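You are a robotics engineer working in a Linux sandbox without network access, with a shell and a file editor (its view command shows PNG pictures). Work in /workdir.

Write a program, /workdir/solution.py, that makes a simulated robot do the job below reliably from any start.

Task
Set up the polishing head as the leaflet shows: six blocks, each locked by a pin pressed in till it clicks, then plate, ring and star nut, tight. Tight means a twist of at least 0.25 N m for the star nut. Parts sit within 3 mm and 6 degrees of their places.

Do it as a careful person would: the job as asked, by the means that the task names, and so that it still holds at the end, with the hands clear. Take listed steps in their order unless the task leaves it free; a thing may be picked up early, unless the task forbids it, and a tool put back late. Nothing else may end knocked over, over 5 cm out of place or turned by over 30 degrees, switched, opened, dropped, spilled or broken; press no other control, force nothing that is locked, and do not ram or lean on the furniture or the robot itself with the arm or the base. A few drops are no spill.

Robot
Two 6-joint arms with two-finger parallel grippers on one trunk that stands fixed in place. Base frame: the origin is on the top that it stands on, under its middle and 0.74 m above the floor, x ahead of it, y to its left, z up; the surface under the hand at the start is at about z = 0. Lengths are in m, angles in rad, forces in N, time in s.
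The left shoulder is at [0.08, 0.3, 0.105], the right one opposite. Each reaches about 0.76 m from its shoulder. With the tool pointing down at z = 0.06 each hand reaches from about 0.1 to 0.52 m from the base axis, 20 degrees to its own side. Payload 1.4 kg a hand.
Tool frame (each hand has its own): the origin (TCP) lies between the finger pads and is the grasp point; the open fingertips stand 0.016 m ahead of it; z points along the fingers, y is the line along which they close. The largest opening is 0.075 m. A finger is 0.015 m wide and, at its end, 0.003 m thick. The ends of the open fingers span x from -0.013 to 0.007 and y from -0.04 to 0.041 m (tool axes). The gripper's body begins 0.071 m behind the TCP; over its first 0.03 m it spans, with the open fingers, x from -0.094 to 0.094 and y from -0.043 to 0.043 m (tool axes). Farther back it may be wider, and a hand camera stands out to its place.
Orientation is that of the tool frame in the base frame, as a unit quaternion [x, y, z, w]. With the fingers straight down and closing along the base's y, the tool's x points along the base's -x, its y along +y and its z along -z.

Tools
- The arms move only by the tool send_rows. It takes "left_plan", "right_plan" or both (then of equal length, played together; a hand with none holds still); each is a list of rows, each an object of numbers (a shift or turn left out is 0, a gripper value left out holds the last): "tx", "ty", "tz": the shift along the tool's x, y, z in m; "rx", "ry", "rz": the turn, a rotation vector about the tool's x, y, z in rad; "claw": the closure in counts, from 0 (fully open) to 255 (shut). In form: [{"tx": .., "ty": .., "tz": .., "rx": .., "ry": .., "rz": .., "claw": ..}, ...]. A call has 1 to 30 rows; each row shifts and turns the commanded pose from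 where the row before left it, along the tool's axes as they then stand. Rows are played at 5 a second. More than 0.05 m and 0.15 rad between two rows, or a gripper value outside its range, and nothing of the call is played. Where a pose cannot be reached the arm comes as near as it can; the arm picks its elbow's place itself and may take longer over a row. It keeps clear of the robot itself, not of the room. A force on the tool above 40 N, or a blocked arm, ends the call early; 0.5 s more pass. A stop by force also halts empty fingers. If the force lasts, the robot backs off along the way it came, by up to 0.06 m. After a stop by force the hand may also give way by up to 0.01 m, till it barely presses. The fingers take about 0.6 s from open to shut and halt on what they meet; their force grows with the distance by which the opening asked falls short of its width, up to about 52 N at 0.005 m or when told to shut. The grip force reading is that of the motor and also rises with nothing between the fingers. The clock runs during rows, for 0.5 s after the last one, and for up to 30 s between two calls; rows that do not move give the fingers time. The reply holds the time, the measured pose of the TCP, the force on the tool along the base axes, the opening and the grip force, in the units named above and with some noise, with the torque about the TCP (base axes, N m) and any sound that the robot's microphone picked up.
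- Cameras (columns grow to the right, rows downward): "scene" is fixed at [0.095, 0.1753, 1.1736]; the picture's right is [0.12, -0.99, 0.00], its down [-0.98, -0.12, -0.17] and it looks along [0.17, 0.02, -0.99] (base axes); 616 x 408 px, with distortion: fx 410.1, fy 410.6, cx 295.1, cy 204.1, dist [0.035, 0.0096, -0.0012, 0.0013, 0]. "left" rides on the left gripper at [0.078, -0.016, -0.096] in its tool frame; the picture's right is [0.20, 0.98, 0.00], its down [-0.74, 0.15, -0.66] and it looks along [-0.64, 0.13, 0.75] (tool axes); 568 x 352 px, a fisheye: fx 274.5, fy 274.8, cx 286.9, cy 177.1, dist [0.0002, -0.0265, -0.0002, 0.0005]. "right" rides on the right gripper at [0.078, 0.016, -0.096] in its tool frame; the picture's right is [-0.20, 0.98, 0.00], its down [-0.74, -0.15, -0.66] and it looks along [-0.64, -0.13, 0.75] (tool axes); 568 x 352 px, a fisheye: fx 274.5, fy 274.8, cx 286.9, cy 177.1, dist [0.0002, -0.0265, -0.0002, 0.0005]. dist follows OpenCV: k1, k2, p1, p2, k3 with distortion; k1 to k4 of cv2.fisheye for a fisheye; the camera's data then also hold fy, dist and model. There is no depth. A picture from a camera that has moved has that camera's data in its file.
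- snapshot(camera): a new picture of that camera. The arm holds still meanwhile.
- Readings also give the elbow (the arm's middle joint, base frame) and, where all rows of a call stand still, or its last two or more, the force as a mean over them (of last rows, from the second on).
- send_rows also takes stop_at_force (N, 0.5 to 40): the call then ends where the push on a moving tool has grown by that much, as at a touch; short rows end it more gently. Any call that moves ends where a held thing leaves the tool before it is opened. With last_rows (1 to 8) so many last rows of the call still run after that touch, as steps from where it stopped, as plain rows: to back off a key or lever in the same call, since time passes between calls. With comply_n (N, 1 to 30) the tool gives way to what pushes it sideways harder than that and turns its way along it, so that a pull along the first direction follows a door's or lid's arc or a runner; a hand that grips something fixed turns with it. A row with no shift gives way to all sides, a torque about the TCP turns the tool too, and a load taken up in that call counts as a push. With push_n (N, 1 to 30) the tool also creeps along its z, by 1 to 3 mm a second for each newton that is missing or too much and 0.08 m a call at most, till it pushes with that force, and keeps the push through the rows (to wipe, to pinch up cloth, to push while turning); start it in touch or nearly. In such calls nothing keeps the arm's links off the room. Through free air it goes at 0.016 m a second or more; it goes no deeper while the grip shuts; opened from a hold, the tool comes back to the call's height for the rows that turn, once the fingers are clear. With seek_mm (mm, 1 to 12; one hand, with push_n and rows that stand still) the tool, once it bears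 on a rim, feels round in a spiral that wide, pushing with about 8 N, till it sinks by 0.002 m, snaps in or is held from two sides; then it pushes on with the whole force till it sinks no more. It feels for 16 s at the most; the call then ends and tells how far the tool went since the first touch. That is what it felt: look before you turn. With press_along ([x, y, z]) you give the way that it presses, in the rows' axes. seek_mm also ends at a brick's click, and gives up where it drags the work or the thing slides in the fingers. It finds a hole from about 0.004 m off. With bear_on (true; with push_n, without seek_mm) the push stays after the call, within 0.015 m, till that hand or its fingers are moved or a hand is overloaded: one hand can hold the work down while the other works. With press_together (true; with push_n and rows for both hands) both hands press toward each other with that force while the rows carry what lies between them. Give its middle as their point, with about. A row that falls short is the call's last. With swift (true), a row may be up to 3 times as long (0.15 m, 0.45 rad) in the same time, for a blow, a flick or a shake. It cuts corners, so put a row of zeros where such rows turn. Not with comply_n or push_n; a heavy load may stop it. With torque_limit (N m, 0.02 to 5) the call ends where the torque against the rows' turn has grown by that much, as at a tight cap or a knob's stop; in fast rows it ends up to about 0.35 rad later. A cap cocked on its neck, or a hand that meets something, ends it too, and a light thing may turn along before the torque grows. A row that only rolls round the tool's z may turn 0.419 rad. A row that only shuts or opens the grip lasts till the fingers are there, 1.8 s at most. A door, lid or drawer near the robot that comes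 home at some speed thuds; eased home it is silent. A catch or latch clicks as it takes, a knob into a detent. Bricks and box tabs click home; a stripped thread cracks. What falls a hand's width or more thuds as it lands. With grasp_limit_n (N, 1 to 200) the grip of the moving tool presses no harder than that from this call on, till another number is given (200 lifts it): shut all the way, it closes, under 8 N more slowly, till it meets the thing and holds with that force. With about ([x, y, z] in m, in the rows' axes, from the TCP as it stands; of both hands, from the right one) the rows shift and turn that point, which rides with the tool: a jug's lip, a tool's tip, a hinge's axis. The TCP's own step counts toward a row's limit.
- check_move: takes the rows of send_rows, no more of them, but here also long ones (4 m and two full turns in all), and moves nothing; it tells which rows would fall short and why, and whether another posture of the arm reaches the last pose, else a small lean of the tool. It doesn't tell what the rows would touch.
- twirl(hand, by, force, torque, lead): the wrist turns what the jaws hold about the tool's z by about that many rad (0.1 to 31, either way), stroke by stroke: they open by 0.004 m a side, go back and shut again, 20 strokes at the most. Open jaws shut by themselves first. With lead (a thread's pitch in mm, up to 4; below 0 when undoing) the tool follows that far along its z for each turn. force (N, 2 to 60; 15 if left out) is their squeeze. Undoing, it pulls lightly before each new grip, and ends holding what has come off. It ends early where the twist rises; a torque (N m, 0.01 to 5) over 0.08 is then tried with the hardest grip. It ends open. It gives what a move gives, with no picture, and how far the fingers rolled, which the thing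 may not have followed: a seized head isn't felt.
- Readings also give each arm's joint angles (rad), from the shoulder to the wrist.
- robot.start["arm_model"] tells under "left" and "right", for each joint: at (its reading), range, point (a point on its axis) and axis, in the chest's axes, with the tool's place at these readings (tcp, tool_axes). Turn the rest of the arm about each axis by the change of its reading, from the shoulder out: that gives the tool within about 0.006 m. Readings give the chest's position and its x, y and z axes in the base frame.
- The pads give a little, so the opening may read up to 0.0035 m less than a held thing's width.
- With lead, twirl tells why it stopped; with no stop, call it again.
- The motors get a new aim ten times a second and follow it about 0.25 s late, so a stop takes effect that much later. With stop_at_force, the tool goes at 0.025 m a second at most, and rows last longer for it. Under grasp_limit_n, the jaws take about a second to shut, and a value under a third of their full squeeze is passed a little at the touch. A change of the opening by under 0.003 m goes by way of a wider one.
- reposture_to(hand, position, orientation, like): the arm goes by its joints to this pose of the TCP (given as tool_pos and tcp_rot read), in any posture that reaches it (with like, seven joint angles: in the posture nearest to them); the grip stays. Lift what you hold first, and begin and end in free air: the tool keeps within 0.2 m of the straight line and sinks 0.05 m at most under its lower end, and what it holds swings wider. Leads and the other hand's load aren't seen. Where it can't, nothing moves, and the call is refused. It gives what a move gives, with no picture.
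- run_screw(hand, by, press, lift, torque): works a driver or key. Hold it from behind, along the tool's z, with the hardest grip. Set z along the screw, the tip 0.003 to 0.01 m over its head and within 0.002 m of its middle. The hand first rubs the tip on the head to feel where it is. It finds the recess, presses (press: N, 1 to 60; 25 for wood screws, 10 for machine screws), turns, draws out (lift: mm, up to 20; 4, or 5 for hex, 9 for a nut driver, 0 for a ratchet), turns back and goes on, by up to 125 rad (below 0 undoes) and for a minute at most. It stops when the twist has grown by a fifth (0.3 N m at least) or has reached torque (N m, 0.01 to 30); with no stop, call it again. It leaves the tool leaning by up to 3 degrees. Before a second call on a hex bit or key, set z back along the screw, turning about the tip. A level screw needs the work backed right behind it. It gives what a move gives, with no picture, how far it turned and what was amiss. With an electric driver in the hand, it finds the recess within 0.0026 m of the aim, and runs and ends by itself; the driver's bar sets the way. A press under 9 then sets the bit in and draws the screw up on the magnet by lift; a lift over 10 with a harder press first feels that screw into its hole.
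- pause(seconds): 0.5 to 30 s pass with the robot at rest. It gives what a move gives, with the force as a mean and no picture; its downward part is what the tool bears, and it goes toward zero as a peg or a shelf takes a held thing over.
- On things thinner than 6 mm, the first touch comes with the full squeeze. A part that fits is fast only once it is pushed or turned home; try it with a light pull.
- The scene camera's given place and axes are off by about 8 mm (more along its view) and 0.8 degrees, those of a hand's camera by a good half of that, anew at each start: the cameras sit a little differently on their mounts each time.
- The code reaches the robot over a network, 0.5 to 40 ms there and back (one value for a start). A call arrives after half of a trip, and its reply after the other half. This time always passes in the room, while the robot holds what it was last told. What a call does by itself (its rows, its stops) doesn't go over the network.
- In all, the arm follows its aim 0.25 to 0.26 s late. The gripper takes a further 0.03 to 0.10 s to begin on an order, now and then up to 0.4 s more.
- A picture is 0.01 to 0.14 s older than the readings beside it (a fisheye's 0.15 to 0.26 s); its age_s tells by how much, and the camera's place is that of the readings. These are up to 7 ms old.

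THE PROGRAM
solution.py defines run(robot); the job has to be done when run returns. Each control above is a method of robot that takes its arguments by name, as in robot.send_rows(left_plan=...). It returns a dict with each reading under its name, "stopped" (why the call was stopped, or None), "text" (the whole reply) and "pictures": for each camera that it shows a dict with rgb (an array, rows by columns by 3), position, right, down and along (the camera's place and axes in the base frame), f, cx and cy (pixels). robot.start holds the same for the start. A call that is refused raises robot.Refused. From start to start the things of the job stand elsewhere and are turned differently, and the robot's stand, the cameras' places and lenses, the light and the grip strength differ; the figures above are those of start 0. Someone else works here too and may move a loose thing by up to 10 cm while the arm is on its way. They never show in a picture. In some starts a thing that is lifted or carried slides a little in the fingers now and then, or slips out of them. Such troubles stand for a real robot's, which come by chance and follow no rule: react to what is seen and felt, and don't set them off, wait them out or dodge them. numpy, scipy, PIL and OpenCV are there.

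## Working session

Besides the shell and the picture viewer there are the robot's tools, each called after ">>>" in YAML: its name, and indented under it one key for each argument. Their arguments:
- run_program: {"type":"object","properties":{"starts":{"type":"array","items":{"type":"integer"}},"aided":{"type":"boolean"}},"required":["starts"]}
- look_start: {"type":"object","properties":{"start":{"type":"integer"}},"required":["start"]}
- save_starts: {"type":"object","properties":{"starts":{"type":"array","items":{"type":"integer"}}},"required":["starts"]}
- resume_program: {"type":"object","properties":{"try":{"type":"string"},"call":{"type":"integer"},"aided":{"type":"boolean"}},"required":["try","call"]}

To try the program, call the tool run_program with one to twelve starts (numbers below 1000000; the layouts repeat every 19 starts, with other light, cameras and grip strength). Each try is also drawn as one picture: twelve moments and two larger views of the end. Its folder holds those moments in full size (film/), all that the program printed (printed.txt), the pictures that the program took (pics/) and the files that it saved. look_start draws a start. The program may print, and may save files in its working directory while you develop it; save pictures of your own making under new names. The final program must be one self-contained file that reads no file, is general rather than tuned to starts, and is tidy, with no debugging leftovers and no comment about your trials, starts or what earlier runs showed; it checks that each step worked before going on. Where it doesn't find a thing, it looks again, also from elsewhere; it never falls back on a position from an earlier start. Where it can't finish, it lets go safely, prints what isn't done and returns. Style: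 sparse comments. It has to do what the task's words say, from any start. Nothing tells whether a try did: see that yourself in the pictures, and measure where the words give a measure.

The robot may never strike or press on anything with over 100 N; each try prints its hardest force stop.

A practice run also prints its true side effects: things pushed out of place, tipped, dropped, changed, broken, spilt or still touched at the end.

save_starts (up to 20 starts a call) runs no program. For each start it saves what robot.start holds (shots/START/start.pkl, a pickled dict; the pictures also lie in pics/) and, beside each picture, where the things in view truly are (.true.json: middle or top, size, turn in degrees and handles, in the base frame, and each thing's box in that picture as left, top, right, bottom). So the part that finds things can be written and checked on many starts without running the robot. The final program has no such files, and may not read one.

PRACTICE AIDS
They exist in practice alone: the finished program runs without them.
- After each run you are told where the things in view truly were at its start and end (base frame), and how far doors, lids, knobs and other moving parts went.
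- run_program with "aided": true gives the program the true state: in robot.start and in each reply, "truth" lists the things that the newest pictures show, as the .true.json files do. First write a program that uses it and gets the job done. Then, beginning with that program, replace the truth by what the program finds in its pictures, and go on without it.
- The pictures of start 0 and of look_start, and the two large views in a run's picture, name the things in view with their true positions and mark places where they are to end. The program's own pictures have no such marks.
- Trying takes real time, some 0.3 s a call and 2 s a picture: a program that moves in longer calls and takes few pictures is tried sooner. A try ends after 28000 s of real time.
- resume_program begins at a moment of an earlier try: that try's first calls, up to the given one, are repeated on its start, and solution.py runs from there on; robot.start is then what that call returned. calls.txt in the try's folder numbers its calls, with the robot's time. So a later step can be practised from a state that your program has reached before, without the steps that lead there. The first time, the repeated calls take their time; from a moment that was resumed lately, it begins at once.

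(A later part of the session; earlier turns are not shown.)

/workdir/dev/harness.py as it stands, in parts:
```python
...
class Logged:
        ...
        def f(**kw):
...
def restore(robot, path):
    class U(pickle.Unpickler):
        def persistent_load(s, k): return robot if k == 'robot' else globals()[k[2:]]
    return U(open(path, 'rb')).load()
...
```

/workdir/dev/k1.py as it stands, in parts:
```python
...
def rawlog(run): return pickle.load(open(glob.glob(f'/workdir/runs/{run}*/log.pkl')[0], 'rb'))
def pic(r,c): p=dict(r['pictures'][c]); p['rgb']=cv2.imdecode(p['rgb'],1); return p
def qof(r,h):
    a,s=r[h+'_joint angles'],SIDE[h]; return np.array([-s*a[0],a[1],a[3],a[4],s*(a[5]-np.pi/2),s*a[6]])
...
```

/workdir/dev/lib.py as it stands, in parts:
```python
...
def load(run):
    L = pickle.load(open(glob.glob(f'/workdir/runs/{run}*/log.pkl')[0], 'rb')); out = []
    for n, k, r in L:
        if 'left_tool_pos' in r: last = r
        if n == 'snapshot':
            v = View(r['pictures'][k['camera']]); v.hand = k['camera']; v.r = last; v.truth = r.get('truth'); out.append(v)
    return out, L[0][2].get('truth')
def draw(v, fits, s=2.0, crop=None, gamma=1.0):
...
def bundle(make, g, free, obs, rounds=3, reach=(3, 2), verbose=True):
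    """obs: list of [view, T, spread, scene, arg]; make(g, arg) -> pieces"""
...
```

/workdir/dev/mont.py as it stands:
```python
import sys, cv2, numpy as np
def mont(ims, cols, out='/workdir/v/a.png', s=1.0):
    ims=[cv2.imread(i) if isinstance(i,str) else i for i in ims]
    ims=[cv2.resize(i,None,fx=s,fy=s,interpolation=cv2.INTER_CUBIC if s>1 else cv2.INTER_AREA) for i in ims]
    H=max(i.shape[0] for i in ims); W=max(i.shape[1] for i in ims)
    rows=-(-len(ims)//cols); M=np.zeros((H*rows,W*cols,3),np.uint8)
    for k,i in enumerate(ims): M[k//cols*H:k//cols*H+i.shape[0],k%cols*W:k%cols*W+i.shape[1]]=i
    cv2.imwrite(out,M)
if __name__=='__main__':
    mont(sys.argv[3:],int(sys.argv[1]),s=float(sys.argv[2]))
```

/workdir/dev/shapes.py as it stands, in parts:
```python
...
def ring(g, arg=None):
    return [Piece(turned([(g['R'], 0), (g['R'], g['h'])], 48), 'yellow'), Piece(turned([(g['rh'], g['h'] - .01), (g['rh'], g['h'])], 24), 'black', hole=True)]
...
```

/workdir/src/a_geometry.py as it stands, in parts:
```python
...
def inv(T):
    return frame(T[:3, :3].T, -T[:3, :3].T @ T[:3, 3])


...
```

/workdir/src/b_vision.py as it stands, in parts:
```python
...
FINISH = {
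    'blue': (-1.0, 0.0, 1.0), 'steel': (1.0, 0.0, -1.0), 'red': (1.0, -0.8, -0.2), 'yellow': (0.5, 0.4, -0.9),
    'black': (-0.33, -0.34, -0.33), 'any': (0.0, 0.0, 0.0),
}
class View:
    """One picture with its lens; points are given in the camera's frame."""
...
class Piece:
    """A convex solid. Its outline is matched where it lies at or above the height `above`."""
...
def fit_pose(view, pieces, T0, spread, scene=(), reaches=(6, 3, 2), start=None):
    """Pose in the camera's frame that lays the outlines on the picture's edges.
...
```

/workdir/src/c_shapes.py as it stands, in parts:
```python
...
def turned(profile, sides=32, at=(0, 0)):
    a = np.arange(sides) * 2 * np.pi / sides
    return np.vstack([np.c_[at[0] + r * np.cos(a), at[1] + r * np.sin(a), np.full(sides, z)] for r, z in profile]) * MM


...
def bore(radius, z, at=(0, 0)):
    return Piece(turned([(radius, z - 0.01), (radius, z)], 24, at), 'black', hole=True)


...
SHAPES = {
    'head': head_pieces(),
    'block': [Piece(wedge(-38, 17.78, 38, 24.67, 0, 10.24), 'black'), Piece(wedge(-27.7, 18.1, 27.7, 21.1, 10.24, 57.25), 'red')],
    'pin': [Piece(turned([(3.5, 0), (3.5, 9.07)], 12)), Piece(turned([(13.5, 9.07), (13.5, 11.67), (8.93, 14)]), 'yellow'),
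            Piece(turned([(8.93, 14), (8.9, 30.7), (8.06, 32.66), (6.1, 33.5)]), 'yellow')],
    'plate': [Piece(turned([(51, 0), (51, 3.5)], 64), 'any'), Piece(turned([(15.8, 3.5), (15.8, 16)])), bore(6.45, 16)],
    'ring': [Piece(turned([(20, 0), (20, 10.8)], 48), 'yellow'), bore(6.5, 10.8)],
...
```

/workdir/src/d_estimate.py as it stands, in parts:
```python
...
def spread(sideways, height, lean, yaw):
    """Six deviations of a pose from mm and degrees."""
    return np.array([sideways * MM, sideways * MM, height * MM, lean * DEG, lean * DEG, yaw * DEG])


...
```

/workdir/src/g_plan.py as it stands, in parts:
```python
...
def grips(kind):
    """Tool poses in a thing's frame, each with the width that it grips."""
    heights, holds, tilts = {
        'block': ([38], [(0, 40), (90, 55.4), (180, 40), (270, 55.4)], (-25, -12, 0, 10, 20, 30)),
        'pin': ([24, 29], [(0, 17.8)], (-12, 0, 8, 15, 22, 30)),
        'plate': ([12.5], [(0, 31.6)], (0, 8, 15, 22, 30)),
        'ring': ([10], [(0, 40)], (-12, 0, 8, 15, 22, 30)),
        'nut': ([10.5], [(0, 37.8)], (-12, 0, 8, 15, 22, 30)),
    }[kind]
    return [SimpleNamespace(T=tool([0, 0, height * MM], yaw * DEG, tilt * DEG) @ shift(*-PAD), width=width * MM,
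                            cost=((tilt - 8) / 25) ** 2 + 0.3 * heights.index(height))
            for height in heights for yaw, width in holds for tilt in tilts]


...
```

```bash
cd /workdir && grep -v "look " runs/018_start0/printed.txt | cut -c1-200 | sed 's/lag.*F/F/'
```

```text
CHECKPOINT 252  t=365.3
   seen 365.3 [-0.3 12.1  5.8  2.8  1.  -0.1] F [1.7  7.09 1.82]
   settled 368.8 [-1.1 12.4  4.7  2.8  0.5 -0.1] F [0.19 5.47 1.74]
  [256] send_rows: the right tool went since the first touch: [0.0001, 0.0008, -0.0038]
   seek 387.9 [ 0.6 11.1  0.8  2.3 -0.7  2.6] F [-1.2 -1.6  2.3]
   seen 387.9 [-0.1 12.   0.7  2.4 -0.2  2.7] F [-1.2 -1.6  2.3]
   pressed 391.3 [ 1.  11.2  1.   0.2 -0.3  3.2] F [0.7 0.5 3.3]
  left [ 0.8 11.4  1.4  0.2 -0.3  3.3] False
CHECKPOINT 264  t=394.9
MOVE 13 [ 0.22 -0.14] left 1 tilt 14.999999999999995 0.0178 16.2s
   grip miss [-0.1 -0.9  1.  -0.3 -0.3 -0.3] gap 12.0
   width 0.0163 miss [-0.6 -1.   1.  -0.3 -0.2 -0.3]
CHECKPOINT 278  t=435.9
CHECKPOINT 283  t=444.0
   seen 444.0 [-5.3 -4.4 46.6  0.9 -1.1  0. ] F [ 3.26 -1.23 10.77]
   settled 447.3 [-4.4 -4.4 48.1  1.2 -1.3  0. ] F [-4.75  2.44 14.98]
  [287] send_rows: the left tool went since the first touch: [0.0025, -0.0007, -0.0383] | stopped in row 8 (left hand): it sank and bears again, or is held from two sides; the commanded pose is now th
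   seek 457.9 [-2.5 -1.9  7.1  0.1 -1.5  1. ] F [-0.7  0.1  0.5]
   seen 457.9 [-2.6 -2.3  8.   0.1 -1.6  1.1] F [-0.7  0.1  0.5]
   seen 459.9 [-1.6  0.3  8.7 -0.2  0.2  0.2] F [-6.47  4.08 -2.39]
   settled 463.1 [-0.  -0.9  9.7 -0.1  0.3 -0.5] F [-1.89  2.31 -2.83]
  [294] send_rows: the left tool went since the first touch: [0.0005, -0.0007, -0.0003]
   seek 482.2 [ 4.4  0.9  8.   3.  -4.3 -0.4] F [0.  0.6 2.7]
   seen 482.2 [ 3.9  0.6  8.1  3.  -4.2 -0.5] F [0.  0.6 2.7]
   seen 484.8 [ 0.9 -0.  10.4 -0.1  0.1 -0.1] F [-6.94  3.5  -2.51]
   settled 484.8 [ 0.9 -0.  10.4 -0.1  0.1 -0.1] F [-6.94  3.5  -2.51]
  [299] send_rows: the left tool went since the first touch: [0.0001, 0.0003, -0.005] | heard: snap | stopped in row 8 (left hand): it sank and bears again, or is held from two sides; the commanded po
   seek 495.4 [ 1.6  1.6 -0.6 -0.3 -0.4  0.2] F [0.5 0.4 1.3]
   seen 495.4 [ 1.2  1.4 -1.5 -0.4 -0.3  0.2] F [0.5 0.4 1.3]
  left [ 1.2  1.4 -1.5 -0.4 -0.3  0.2] True
CHECKPOINT 305  t=499.4
MOVE 9 [ 0.18 -0.07] left 3 tilt 0.0 0.0178 13.0s
   grip miss [-0.3  0.2  0.5  0.3 -0.1  0.3] gap 12.0
   width 0.0165 miss [-0.3 -0.4  1.   0.2 -0.1  0.3]
CHECKPOINT 317  t=528.5
CHECKPOINT 324  t=540.6
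   seen 540.6 [-2.6 -0.   8.5  0.5  1.1  0.2] F [-0.21  0.77  1.62]
   settled 542.5 [-0.5 -0.3  9.2  0.2  0.5  0.3] F [ 2.75 -0.54  0.17]
  [327] send_rows: the left tool went since the first touch: [0.0008, -0.0004, -0.0001]
   seek 560.9 [ 1.6 -3.6  6.4 -2.7 -1.2 -0. ] F [-0.5  0.   2.2]
   seen 560.9 [ 2.3 -3.7  6.8 -2.9 -1.2  0.1] F [-0.5  0.   2.2]
   seen 563.1 [ 0.8 -1.3 12.3 -0.1  0.3 -0.3] F [-4.43  0.54 -2.  ]
   settled 566.2 [-0.6 -0.8 12.3  0.   0.6 -0.4] F [-2.77  0.01 -1.87]
  [334] send_rows: the left tool went since the first touch: [0.0008, -0.0003, 0.0]
   seek 585.1 [ 2.1 -2.6  6.7 -0.3  0.2 -1.4] F [-1.   0.1  2.5]
   seen 585.1 [ 1.9 -2.3  6.6 -0.3  0.2 -1.5] F [-1.   0.1  2.5]
   seen 587.0 [ 0.8 -1.5 14.4 -0.4 -0.4 -0.1] F [-0.5  -0.31 -2.96]
   settled 590.2 [ 0.6 -0.8 10.6  0.2  0.6 -0.1] F [-3.99 -0.66 -1.69]
  [341] send_rows: the left tool went since the first touch: [0.0007, -0.0003, 0.0]
   seek 608.8 [ 8.4 -5.2  6.9 -2.4 -1.5 -0.4] F [1.3 0.4 3. ]
   seen 608.8 [ 8.4 -5.2  6.7 -2.4 -1.4 -0.3] F [1.3 0.4 3. ]
   seen 610.9 [ 0.4 -0.7 13.2 -0.1 -0.  -0.1] F [-0.14  0.8  -2.92]
   settled 613.9 [ 0.8 -0.3 11.3  0.3  0.6  0.1] F [-4.53 -0.6  -2.03]
  [348] send_rows: the left tool went since the first touch: [0.0008, -0.0003, 0.0]
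   seek 632.5 [ 8.4 -4.3  6.7 -2.  -1.  -0.5] F [-0.3  1.6  2.3]
   seen 632.5 [ 8.5 -5.1  6.7 -2.2 -1.  -0.4] F [-0.3  1.6  2.3]
   pressed 637.5 [ 1.6 -1.6  6.8 -1.2 -1.9  0. ] F [-1.7  0.9  3. ]
  left [ 0.8 -2.3  7.2 -1.3 -1.8 -0.2] False
CHECKPOINT 357  t=641.1
MOVE 11 [ 0.29 -0.33] right 5 tilt 29.99999999999999 0.0178 10.0s
   grip miss [-3.2  0.3  0.2  0.2  0.5  0.2] gap 12.0
   width 0.0166 miss [-3.2  0.6  0.2  0.2  0.5  0.2]
CHECKPOINT 376  t=676.2
CHECKPOINT 383  t=686.9
   seen 686.9 [ 1.4  3.2 11.6  0.6 -0.4  0. ] F [0.17 0.34 1.9 ]
   settled 690.2 [-0.4  2.5 12.   0.5  0.   0. ] F [-0.13  0.46  1.37]
  [387] send_rows: the right tool went since the first touch: [-0.0014, 0.0011, -0.0035]
   seek 708.5 [-1.4 -2.3  6.  -1.6  2.2  1.2] F [-0.1  0.1  0.2]
   seen 708.5 [-0.8 -0.3  5.7 -1.   1.8  1.1] F [-0.1  0.1  0.2]
  [390] send_rows: heard: snap
   pressed 712.0 [-1.7 -0.1  0.7 -1.3  3.7  1.4] F [-0.3 -0.4  3.2]
  left [-0.8 -0.4  0.3 -0.4  3.3  1.4] True
CHECKPOINT 395  t=715.6
MOVE 10 [ 0.16 -0.13] left 0 tilt 7.999999999999981 0.0178 7.1s
   grip miss [ 1.2  0.1 -0.9  0.1  0.   0. ] gap 12.0
   width 0.0168 miss [ 1.2  0.1 -0.9  0.1  0.   0. ]
CHECKPOINT 408  t=746.2
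CHECKPOINT 413  t=753.9
   seen 753.9 [-0.1 -0.8 14.8  0.  -0.3 -0.1] F [ 3.36 -4.75  1.37]
   settled 757.2 [ 0.7  1.2 13.7  0.4 -0.3 -0.3] F [-0.95  0.94  0.85]
  [417] send_rows: the left tool went since the first touch: [0.0008, -0.0001, 0.0]
   seek 775.7 [-0.6 -2.1  8.9  0.8 -0.1 -0.3] F [ 0.  -0.7  2. ]
   seen 775.7 [-1.8 -2.2  7.9  0.6  0.1 -0.1] F [ 0.  -0.7  2. ]
   seen 777.8 [ 1.   0.3 13.1  0.4 -0.4 -0.2] F [-5.16  4.94 -2.2 ]
   settled 781.0 [ 0.2  1.5 12.5  0.3 -0.3  0. ] F [-3.29  3.78 -1.29]
  [424] send_rows: the left tool went since the first touch: [0.0002, -0.0026, -0.0082] | heard: snap | stopped in row 8 (left hand): it sank and bears again, or is held from two sides; the commanded 
   seek 794.4 [ 1.6  2.  -0.4  0.7 -0.   0.3] F [-0.3 -0.1  0.6]
   seen 794.4 [ 1.6  1.4 -0.4  0.6  0.   0.3] F [-0.3 -0.1  0.6]
  left [ 1.4  1.  -0.3  0.1  0.6  0.3] True
CHECKPOINT 430  t=798.6
MOVE 12 [ 0.23 -0.09] left 2 tilt 7.999999999999981 0.0178 2.5s
   grip miss [ 1.   0.2  0.1 -0.1  0.1 -0.1] gap 12.0
   width 0.0163 miss [-0.6 -0.5  0.1  0.1 -0.3 -0.4]
CHECKPOINT 439  t=813.3
CHECKPOINT 446  t=824.2
   seen 824.2 [ 0.7  1.  21.  -0.1 -0.7  0.1] F [ 4.61 -0.4   1.27]
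   settled 827.4 [-0.3  1.2  8.9  0.   0.6  0.1] F [ 5.01 -0.59  0.82]
  [450] send_rows: the left tool went since the first touch: [-0.0005, 0.0001, -0.0046] | heard: snap | stopped in row 8 (left hand): it sank and bears again, or is held from two sides; the commanded 
   seek 834.6 [ 1.1  1.2 -1.1 -0.  -1.7  0.1] F [-0.7  0.   0.9]
   seen 834.6 [ 1.1  0.5 -0.3  0.  -1.8 -0.1] F [-0.7  0.   0.9]
  left [ 1.1  0.7 -0.2 -0.8 -1.8 -0.1] True
CHECKPOINT 456  t=838.7
MOVE 7 [ 0.44 -0.14] right 0 tilt 29.99999999999999 0.0316 0.9s
   grip miss [-0.6  0.7 -0.6  0.2  0.1  0.1] gap 12.0
   width 0.0351 miss [-0.3 -1.4 -1.1 -0.3 -0.1 -0.1]
TROUBLE the plate was not gripped as planned
MOVE 7 [ 0.44 -0.14] right 0 tilt 29.99999999999999 0.0316 0.9s
   grip miss [-1.8  3.3  0.7  0.   0.1  0.3] gap 12.0
   width 0.0355 miss [-1.6  1.3  0.6 -0.1  0.1  0. ]
TROUBLE the plate was not gripped as planned
MOVE 7 [ 0.44 -0.14] right 0 tilt 29.99999999999999 0.0316 1.0s
TROUBLE the plate is not where it was
Traceback (most recent call last):
  File "solution.py", line 1245, in run
    try: main(robot)
         ~~~~^^^^^^^
  File "solution.py", line 1312, in main
    m = fetch(hs, kind); plug(hs, m.arm, places(kind)[0]); m.thing.place = 0; checkpoint(robot, hs)
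                                  ^^^^^
AttributeError: 'NoneType' object has no attribute 'arm'

END calls 501 sim 904.8 real 928 waiting 847
```

```bash
cd /workdir && grep "look " runs/018_start0/printed.txt | cut -c1-150 | head -24; python3 - <<'EOF'
import sys; sys.path.insert(0,'dev')
from mont import *
mont([cv2.imread(f'runs/018_start0/fit_0{n}.jpg')[:560] for n in (250,253,281,284,325,329)],2,s=.85)
EOF
```

```text
  [250] look right 0.6s he0:0.87/2 pi14:0.71/1 bl5:0.90/1 bl1:0.96/0 bl6:0.96/0 bl4:0.90/0 bl2:0.86/1 bl3:0.93/1
  [253] look right 0.7s he0:0.74/1 pi14:0.88/1 bl5:0.87/1 bl1:0.83/1 bl4:0.91/1 bl3:0.83/1 bl2:0.97/0
  [258] look right 0.5s he0:0.78/1 pi14:0.98/1 bl5:0.89/1 bl1:0.81/2 bl4:0.95/1 bl3:0.85/0 bl2:0.96/0
  [264] look right 0.6s he0:0.82/1 pi14:0.14/1! bl5:0.92/1 bl1:0.95/1 bl4:0.93/1 bl3:0.85/1 bl2:0.93/0
  [270] look left 0.5s he0:0.97/2 pi9:1.00/1! pi12:1.00/1 pi10:1.00/0 pi13:0.97/1 bl4:0.82/0 pl7:1.00/1 ri8:0.55/0! nu15:0.92/0!
  [273] look left 0.3s pi10:0.98/2 pi12:0.98/1 pi13:0.95/1 pl7:1.00/1 pi11:0.71/1 ri8:0.50/0!
  [281] look left 0.4s he0:0.99/1 pi13:0.98/1 bl3:1.00/1 bl2:0.94/2 pl7:0.99/1 ri8:0.77/0
  [284] look left 0.6s he0:0.82/1 pi13:0.98/0 bl4:0.97/0 bl3:0.89/1 bl2:0.96/1 pl7:1.00/0 ri8:0.68/0
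  [289] look left 0.4s he0:0.95/1 bl4:0.80/2 bl3:0.98/2 bl2:0.93/1 pl7:0.99/1 ri8:0.75/0
  [291] look left 0.5s he0:0.99/2 bl3:0.99/1 bl4:0.77/1 bl2:0.95/1 pi13:0.67/0! pl7:1.00/1 ri8:0.78/0
  [296] look left 0.5s he0:0.98/1 bl4:0.98/1 bl3:0.99/1 bl2:0.97/1 pl7:1.00/0 ri8:0.76/0
  [298] look left 0.7s he0:1.00/1 bl3:0.99/1 bl4:0.79/1 bl2:0.95/1 pi13:1.00/0! pl7:1.00/0 ri8:0.75/0
  [301] look left 0.4s he0:0.99/1 bl3:0.98/1 bl4:0.96/0 bl2:0.97/1 pl7:1.00/0 ri8:0.79/0
  [305] look left 0.3s he0:0.99/0 bl3:0.91/1 bl4:1.00/1 bl2:0.95/1 pl7:1.00/0 ri8:0.78/0
  [309] look left 0.4s he0:0.88/2 pi9:1.00/1 pi10:0.97/1 pi12:0.94/0 bl5:0.97/2 bl1:0.85/0 bl4:0.87/0 bl3:0.80/1 bl2:0.80/0!
  [312] look left 0.4s he0:1.00/1 pi9:0.98/1 pi10:0.98/1 pi12:1.00/0 bl5:0.78/1 bl4:0.88/1
  [322] look left 0.5s he0:0.92/1 pi9:0.95/1 bl6:0.99/3 bl1:0.93/1 bl2:1.00/1
  [325] look left 0.5s he0:0.99/0 bl6:0.99/2 pi9:0.79/0! bl1:0.95/1 bl2:0.96/0
  [329] look left 0.4s he0:1.00/1 bl6:0.99/1 pi9:0.86/0! bl1:0.97/1 bl2:1.00/0
  [331] look left 0.5s he0:0.99/0 bl6:0.99/1 pi9:0.62/0! bl2:1.00/1 bl1:1.00/1
  [336] look left 0.3s he0:0.99/1 bl6:0.99/1 pi9:0.69/0! bl2:1.00/0 bl1:1.00/1
  [338] look left 0.4s he0:1.00/1 bl6:0.98/1 pi9:0.80/0! bl1:1.00/1 bl2:1.00/0
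  [343] look left 0.3s he0:0.99/1 bl6:0.99/1 pi9:0.79/0! bl2:0.98/1 bl1:1.00/1
  [345] look left 0.3s he0:1.00/1 bl6:0.98/1 pi9:0.87/0! bl1:1.00/1 bl2:1.00/0
```

View /workdir/v/a.png

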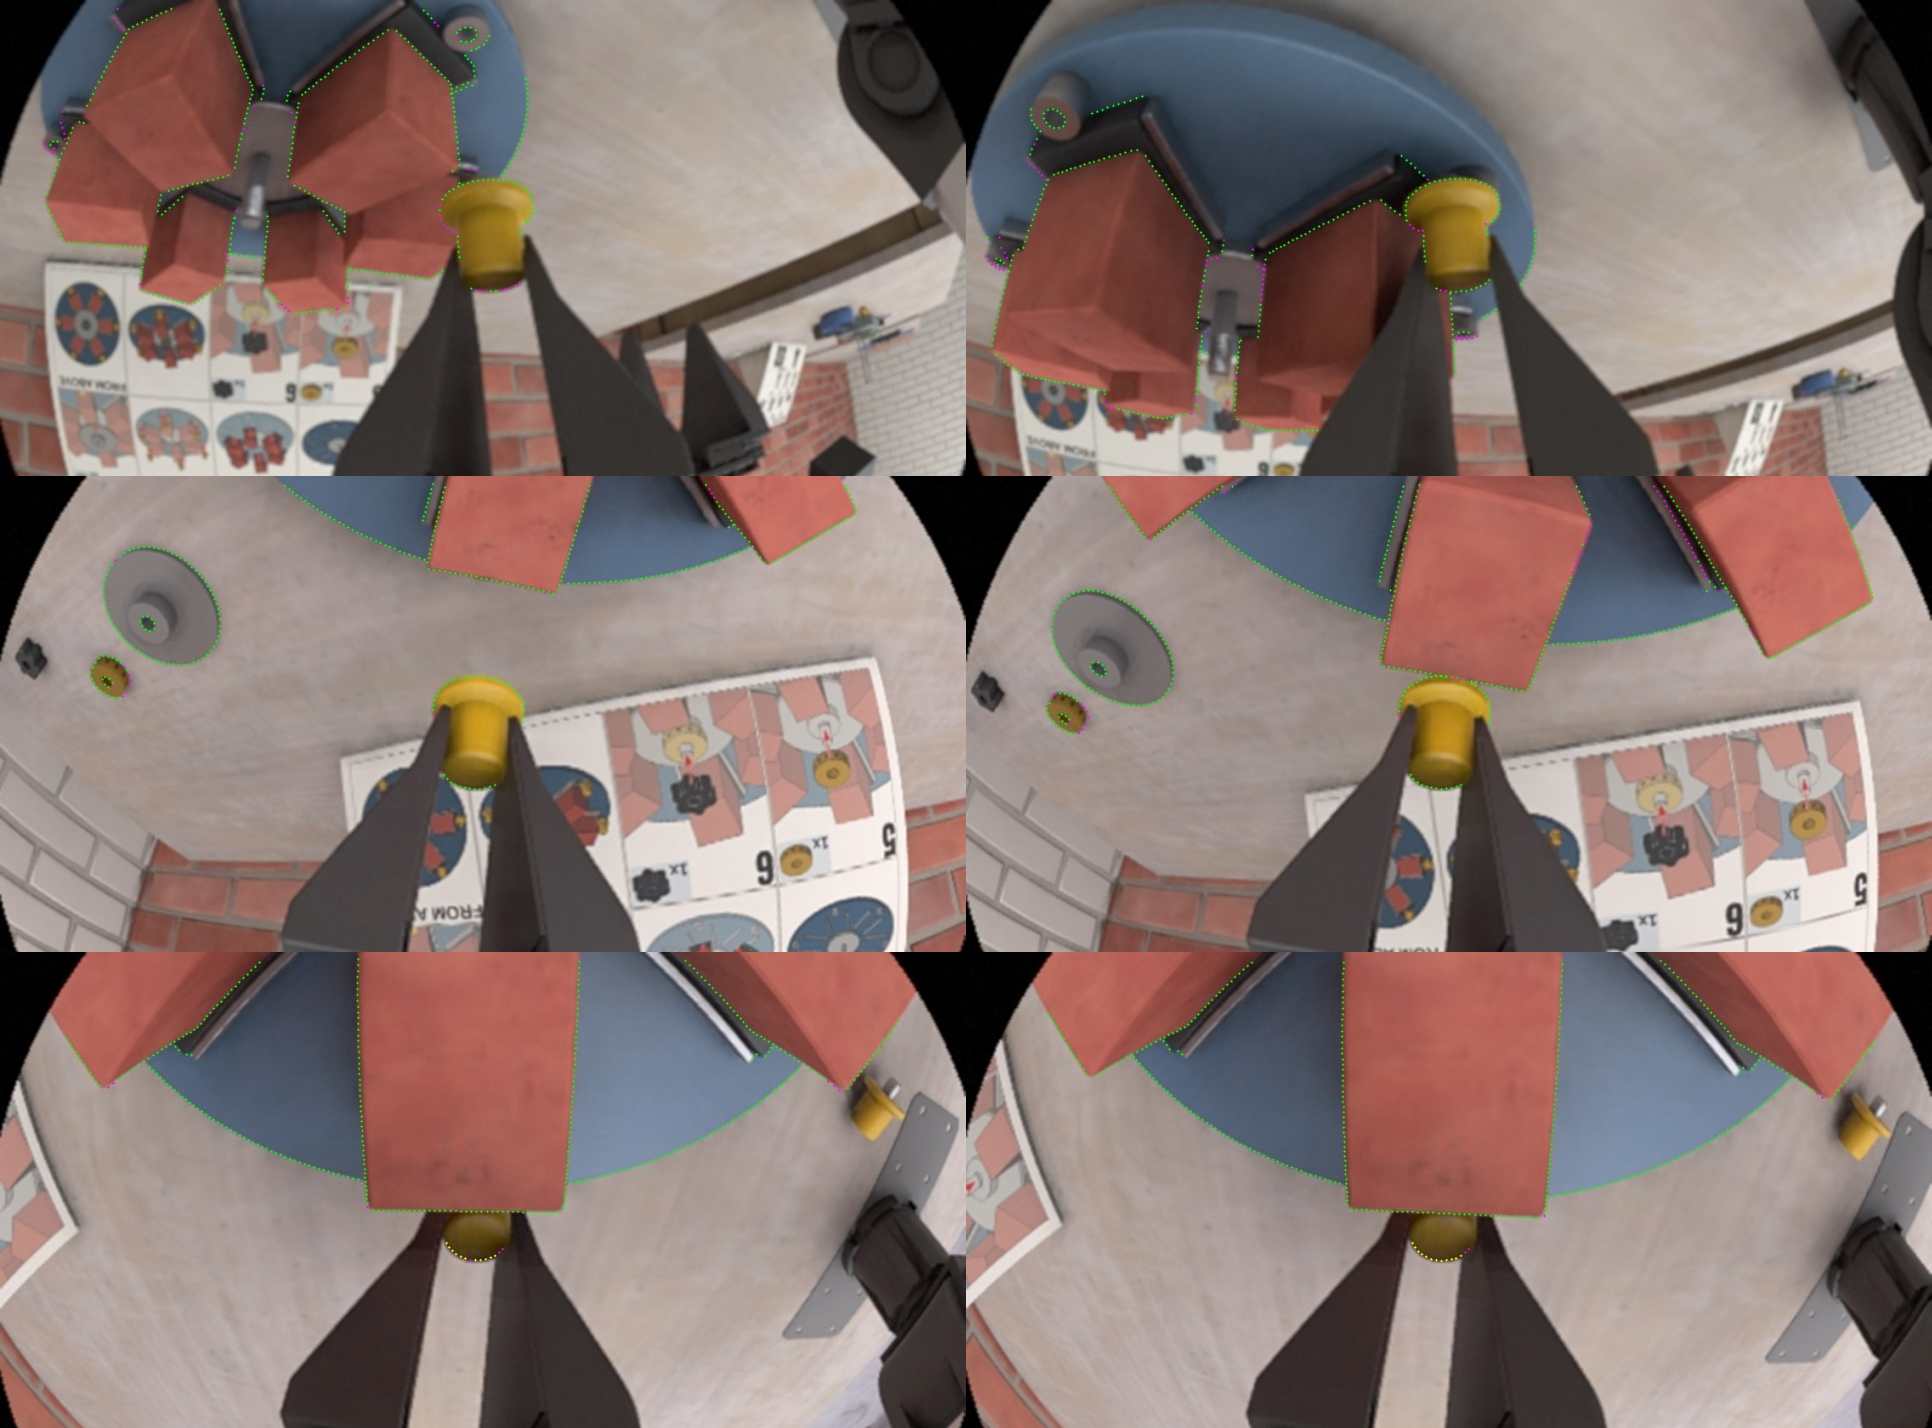

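```bash
cd /workdir && python3 - <<'EOF'
import cv2,numpy as np
ims=[]
for n,(x,y) in (('fit_0325',(1035,185)),):
    pass
import pickle
log=pickle.load(open('runs/018_start0/log.pkl','rb'))
from collections import Counter
out=[]
for i,(name,kw,r) in enumerate(log):
    if name=='snapshot' and i+245 in (325,331,338,345,357): 
        im=cv2.imdecode(r['pictures'][kw['camera']]['rgb'],1)[...,::-1]; out.append(cv2.resize(im[55:135,480:560],None,fx=5,fy=5,interpolation=cv2.INTER_CUBIC))
cv2.imwrite('v/a.png',np.hstack(out[:4]))
EOF
python3 - <<'EOF'
import pickle
L=pickle.load(open('/workdir/dev/lay.pkl','rb'))
for i in (0,5,9):
    print({t['name']:t['size'] for t in L[i]})
EOF
```

```text
{'polishing head': [0.286, 0.286, 0.079], 'abrasive block': [0.076, 0.05, 0.058], 'clamp plate': [0.102, 0.102, 0.016], 'water ring': [0.04, 0.04, 0.011], 'lock pin': [0.027, 0.027, 0.034], 'star nut': [0.042, 0.038, 0.016]}
{'polishing head': [0.286, 0.286, 0.079], 'abrasive block': [0.076, 0.05, 0.058], 'clamp plate': [0.102, 0.102, 0.016], 'water ring': [0.04, 0.04, 0.011], 'lock pin': [0.027, 0.027, 0.034], 'star nut': [0.042, 0.038, 0.016]}
{'polishing head': [0.286, 0.286, 0.079], 'abrasive block': [0.076, 0.05, 0.058], 'clamp plate': [0.102, 0.102, 0.016], 'water ring': [0.04, 0.04, 0.011], 'lock pin': [0.027, 0.027, 0.034], 'star nut': [0.042, 0.038, 0.016]}
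```

View /workdir/v/a.png

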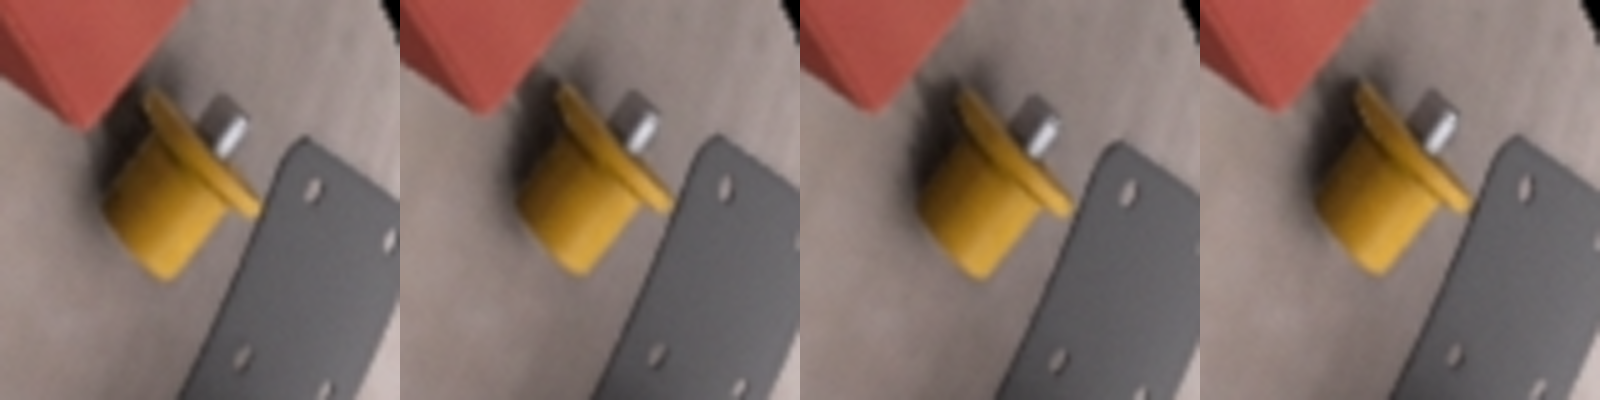

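```bash
cd /workdir && python3 - <<'EOF'
import cv2,numpy as np,pickle
log=pickle.load(open('runs/018_start0/log.pkl','rb'))
out=[]
for i,(name,kw,r) in enumerate(log):
    if name=='snapshot' and i+245 in (465,483): 
        im=cv2.imdecode(r['pictures'][kw['camera']]['rgb'],1)[...,::-1]; out.append(cv2.resize(im[0:190,120:440],None,fx=3,fy=3,interpolation=cv2.INTER_CUBIC))
        out.append(cv2.resize(cv2.imread(f'runs/018_start0/fit_0{i+245}.jpg')[0:380,240:880],None,fx=1.5,fy=1.5))
cv2.imwrite('v/a.png',np.vstack([np.hstack(out[:2]),np.hstack(out[2:])]))
EOF
```

```text
(no output)
```

View /workdir/v/a.png

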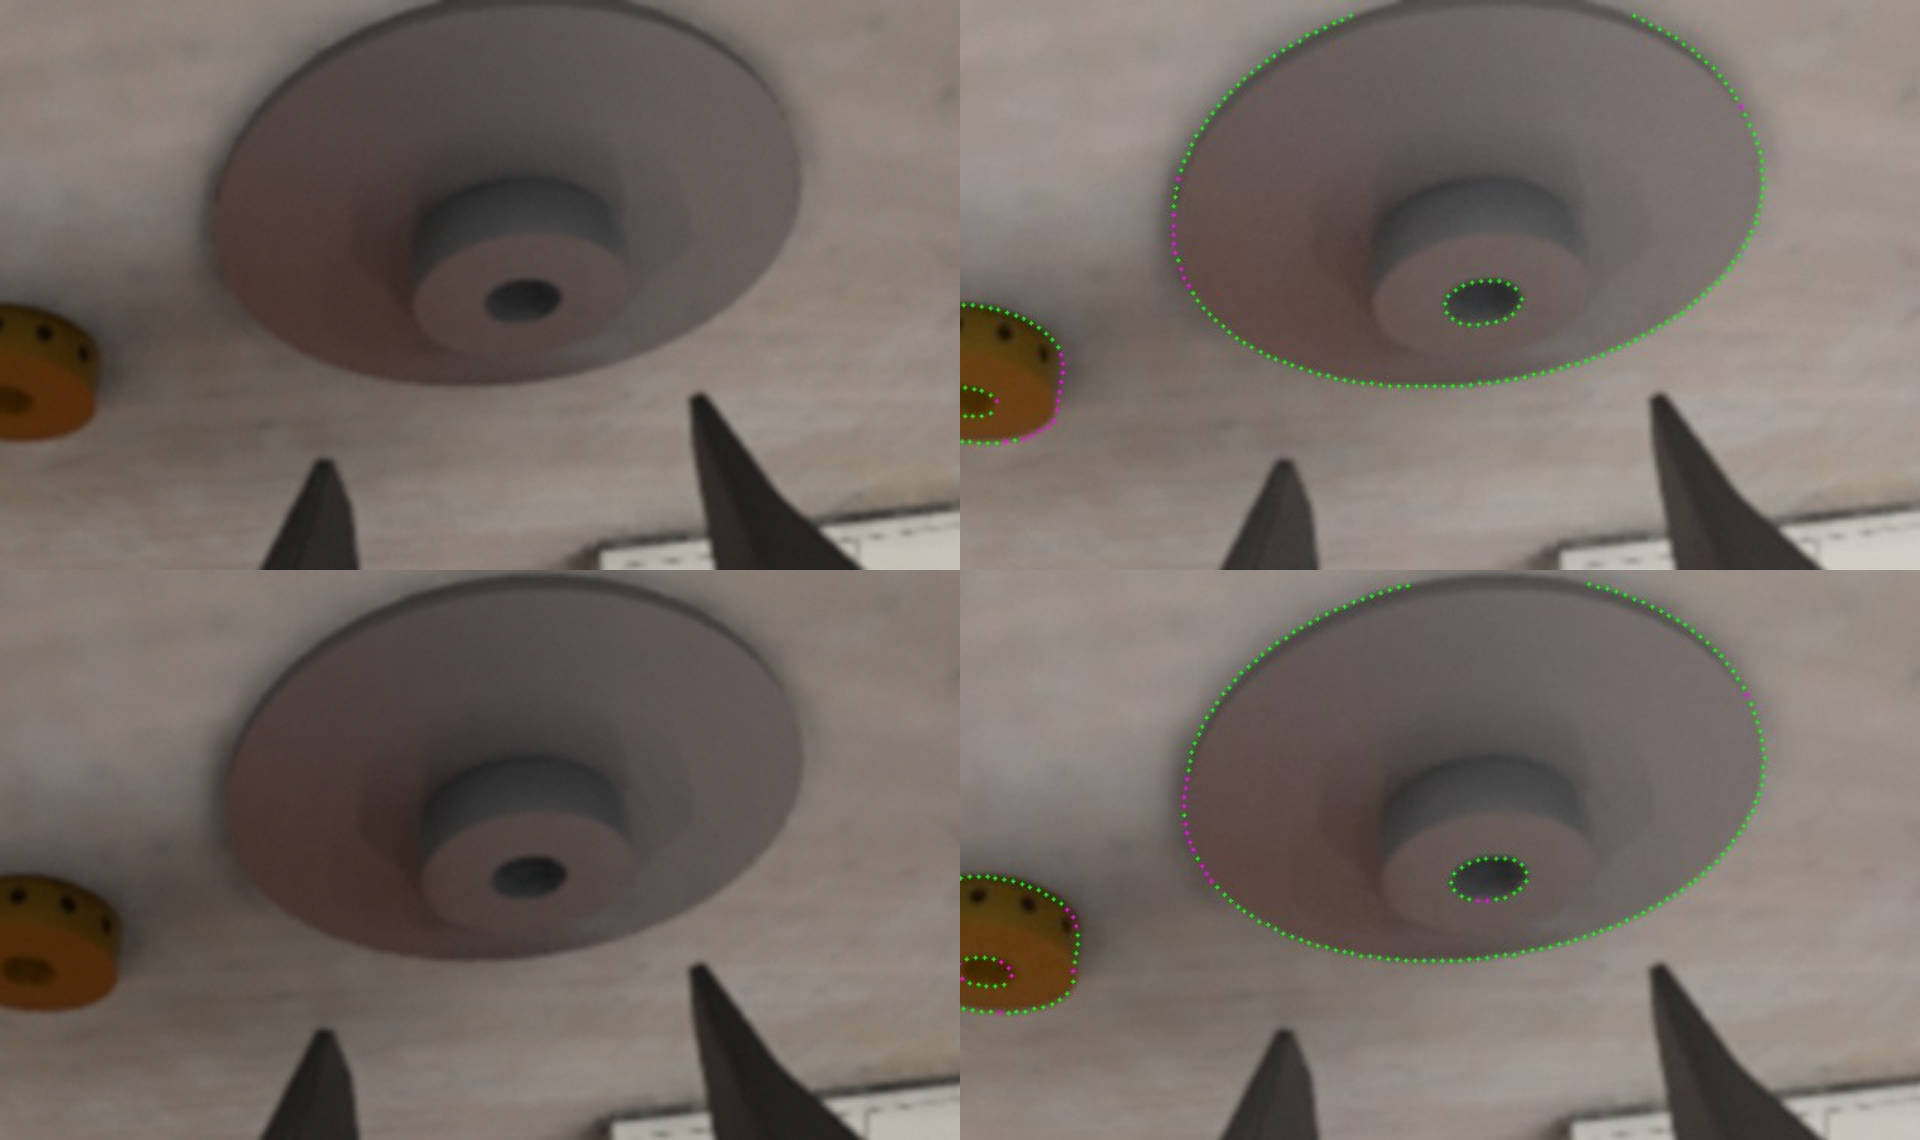

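```bash
cd /workdir/dev && sed -i 's/Piece(turned(\[(15.8, 3.5), (15.8, 16)\]))/Piece(turned([(18, 3.5), (18, 16)]))/' ../src/c_shapes.py && sed -i 's/\[(0, 31.6)\]/[(0, 36)]/' ../src/g_plan.py && cat > r1.py <<'EOF'
from k1 import *
obs=[]
for run,base,ns,state in (('018',245,(462,465,480,483),456),('015',117,(233,240,243),245)):
    hs=restore(None,glob.glob(f'/workdir/runs/{run}*/state_{state}.pkl')[0]); sc=hs.scene; R=sc.arms['right']; ring=[t for t in sc.things if t.kind=='ring'][0]
    for i,(name,kw,r) in enumerate(rawlog(run)):
        if 'right_joint angles' in r: R.q=R.command=qof(r,'right')
        if i+base in ns:
            v=View(pic(r,'right')); Z=inv(R.camera.pose)@ring.pose; f=fit_pose(v,SHAPES['ring'],Z,spread(4,.7,.5,.01),(),(8,5,3,2)); obs.append([v,f.T,spread(4,.7,.5,.01),[],0]); print(f.share,np.linalg.norm(Z[:3,3]))
for fin,w in (('yellow',None),('any',None),('amber',(0,-.3,-.7)),('amber',(.3,0,-1))):
    if w: FINISH['amber']=w
    def make(g,a): return [Piece(turned([(g['r'],0),(g['r'],g['h'])],48),fin),bore(g['b'],g['h'])]
    O=[list(o) for o in obs]; g=bundle(make,dict(r=20,h=10.8,b=6.5),['r','h','b'],O,4)
    if fin=='any': mont([draw(o[0],[o[6]],6,400) for o in O],4)
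EOF
python3 r1.py
```

```text
0.42 0.2892514578690841
0.2916666666666667 0.1863438880540359
0.38 0.2887656101304444
0.2676056338028169 0.18757665261044715Traceback (most recent call last):
  File "/workdir/dev/r1.py", line 4, in <module>
    hs=restore(None,glob.glob(f'/workdir/runs/{run}*/state_{state}.pkl')[0]); sc=hs.scene; R=sc.arms['right']; ring=[t for t in sc.things if t.kind=='ring'][0]
                                                                                 ^^^^^^^^
AttributeError: 'tuple' object has no attribute 'scene'
```

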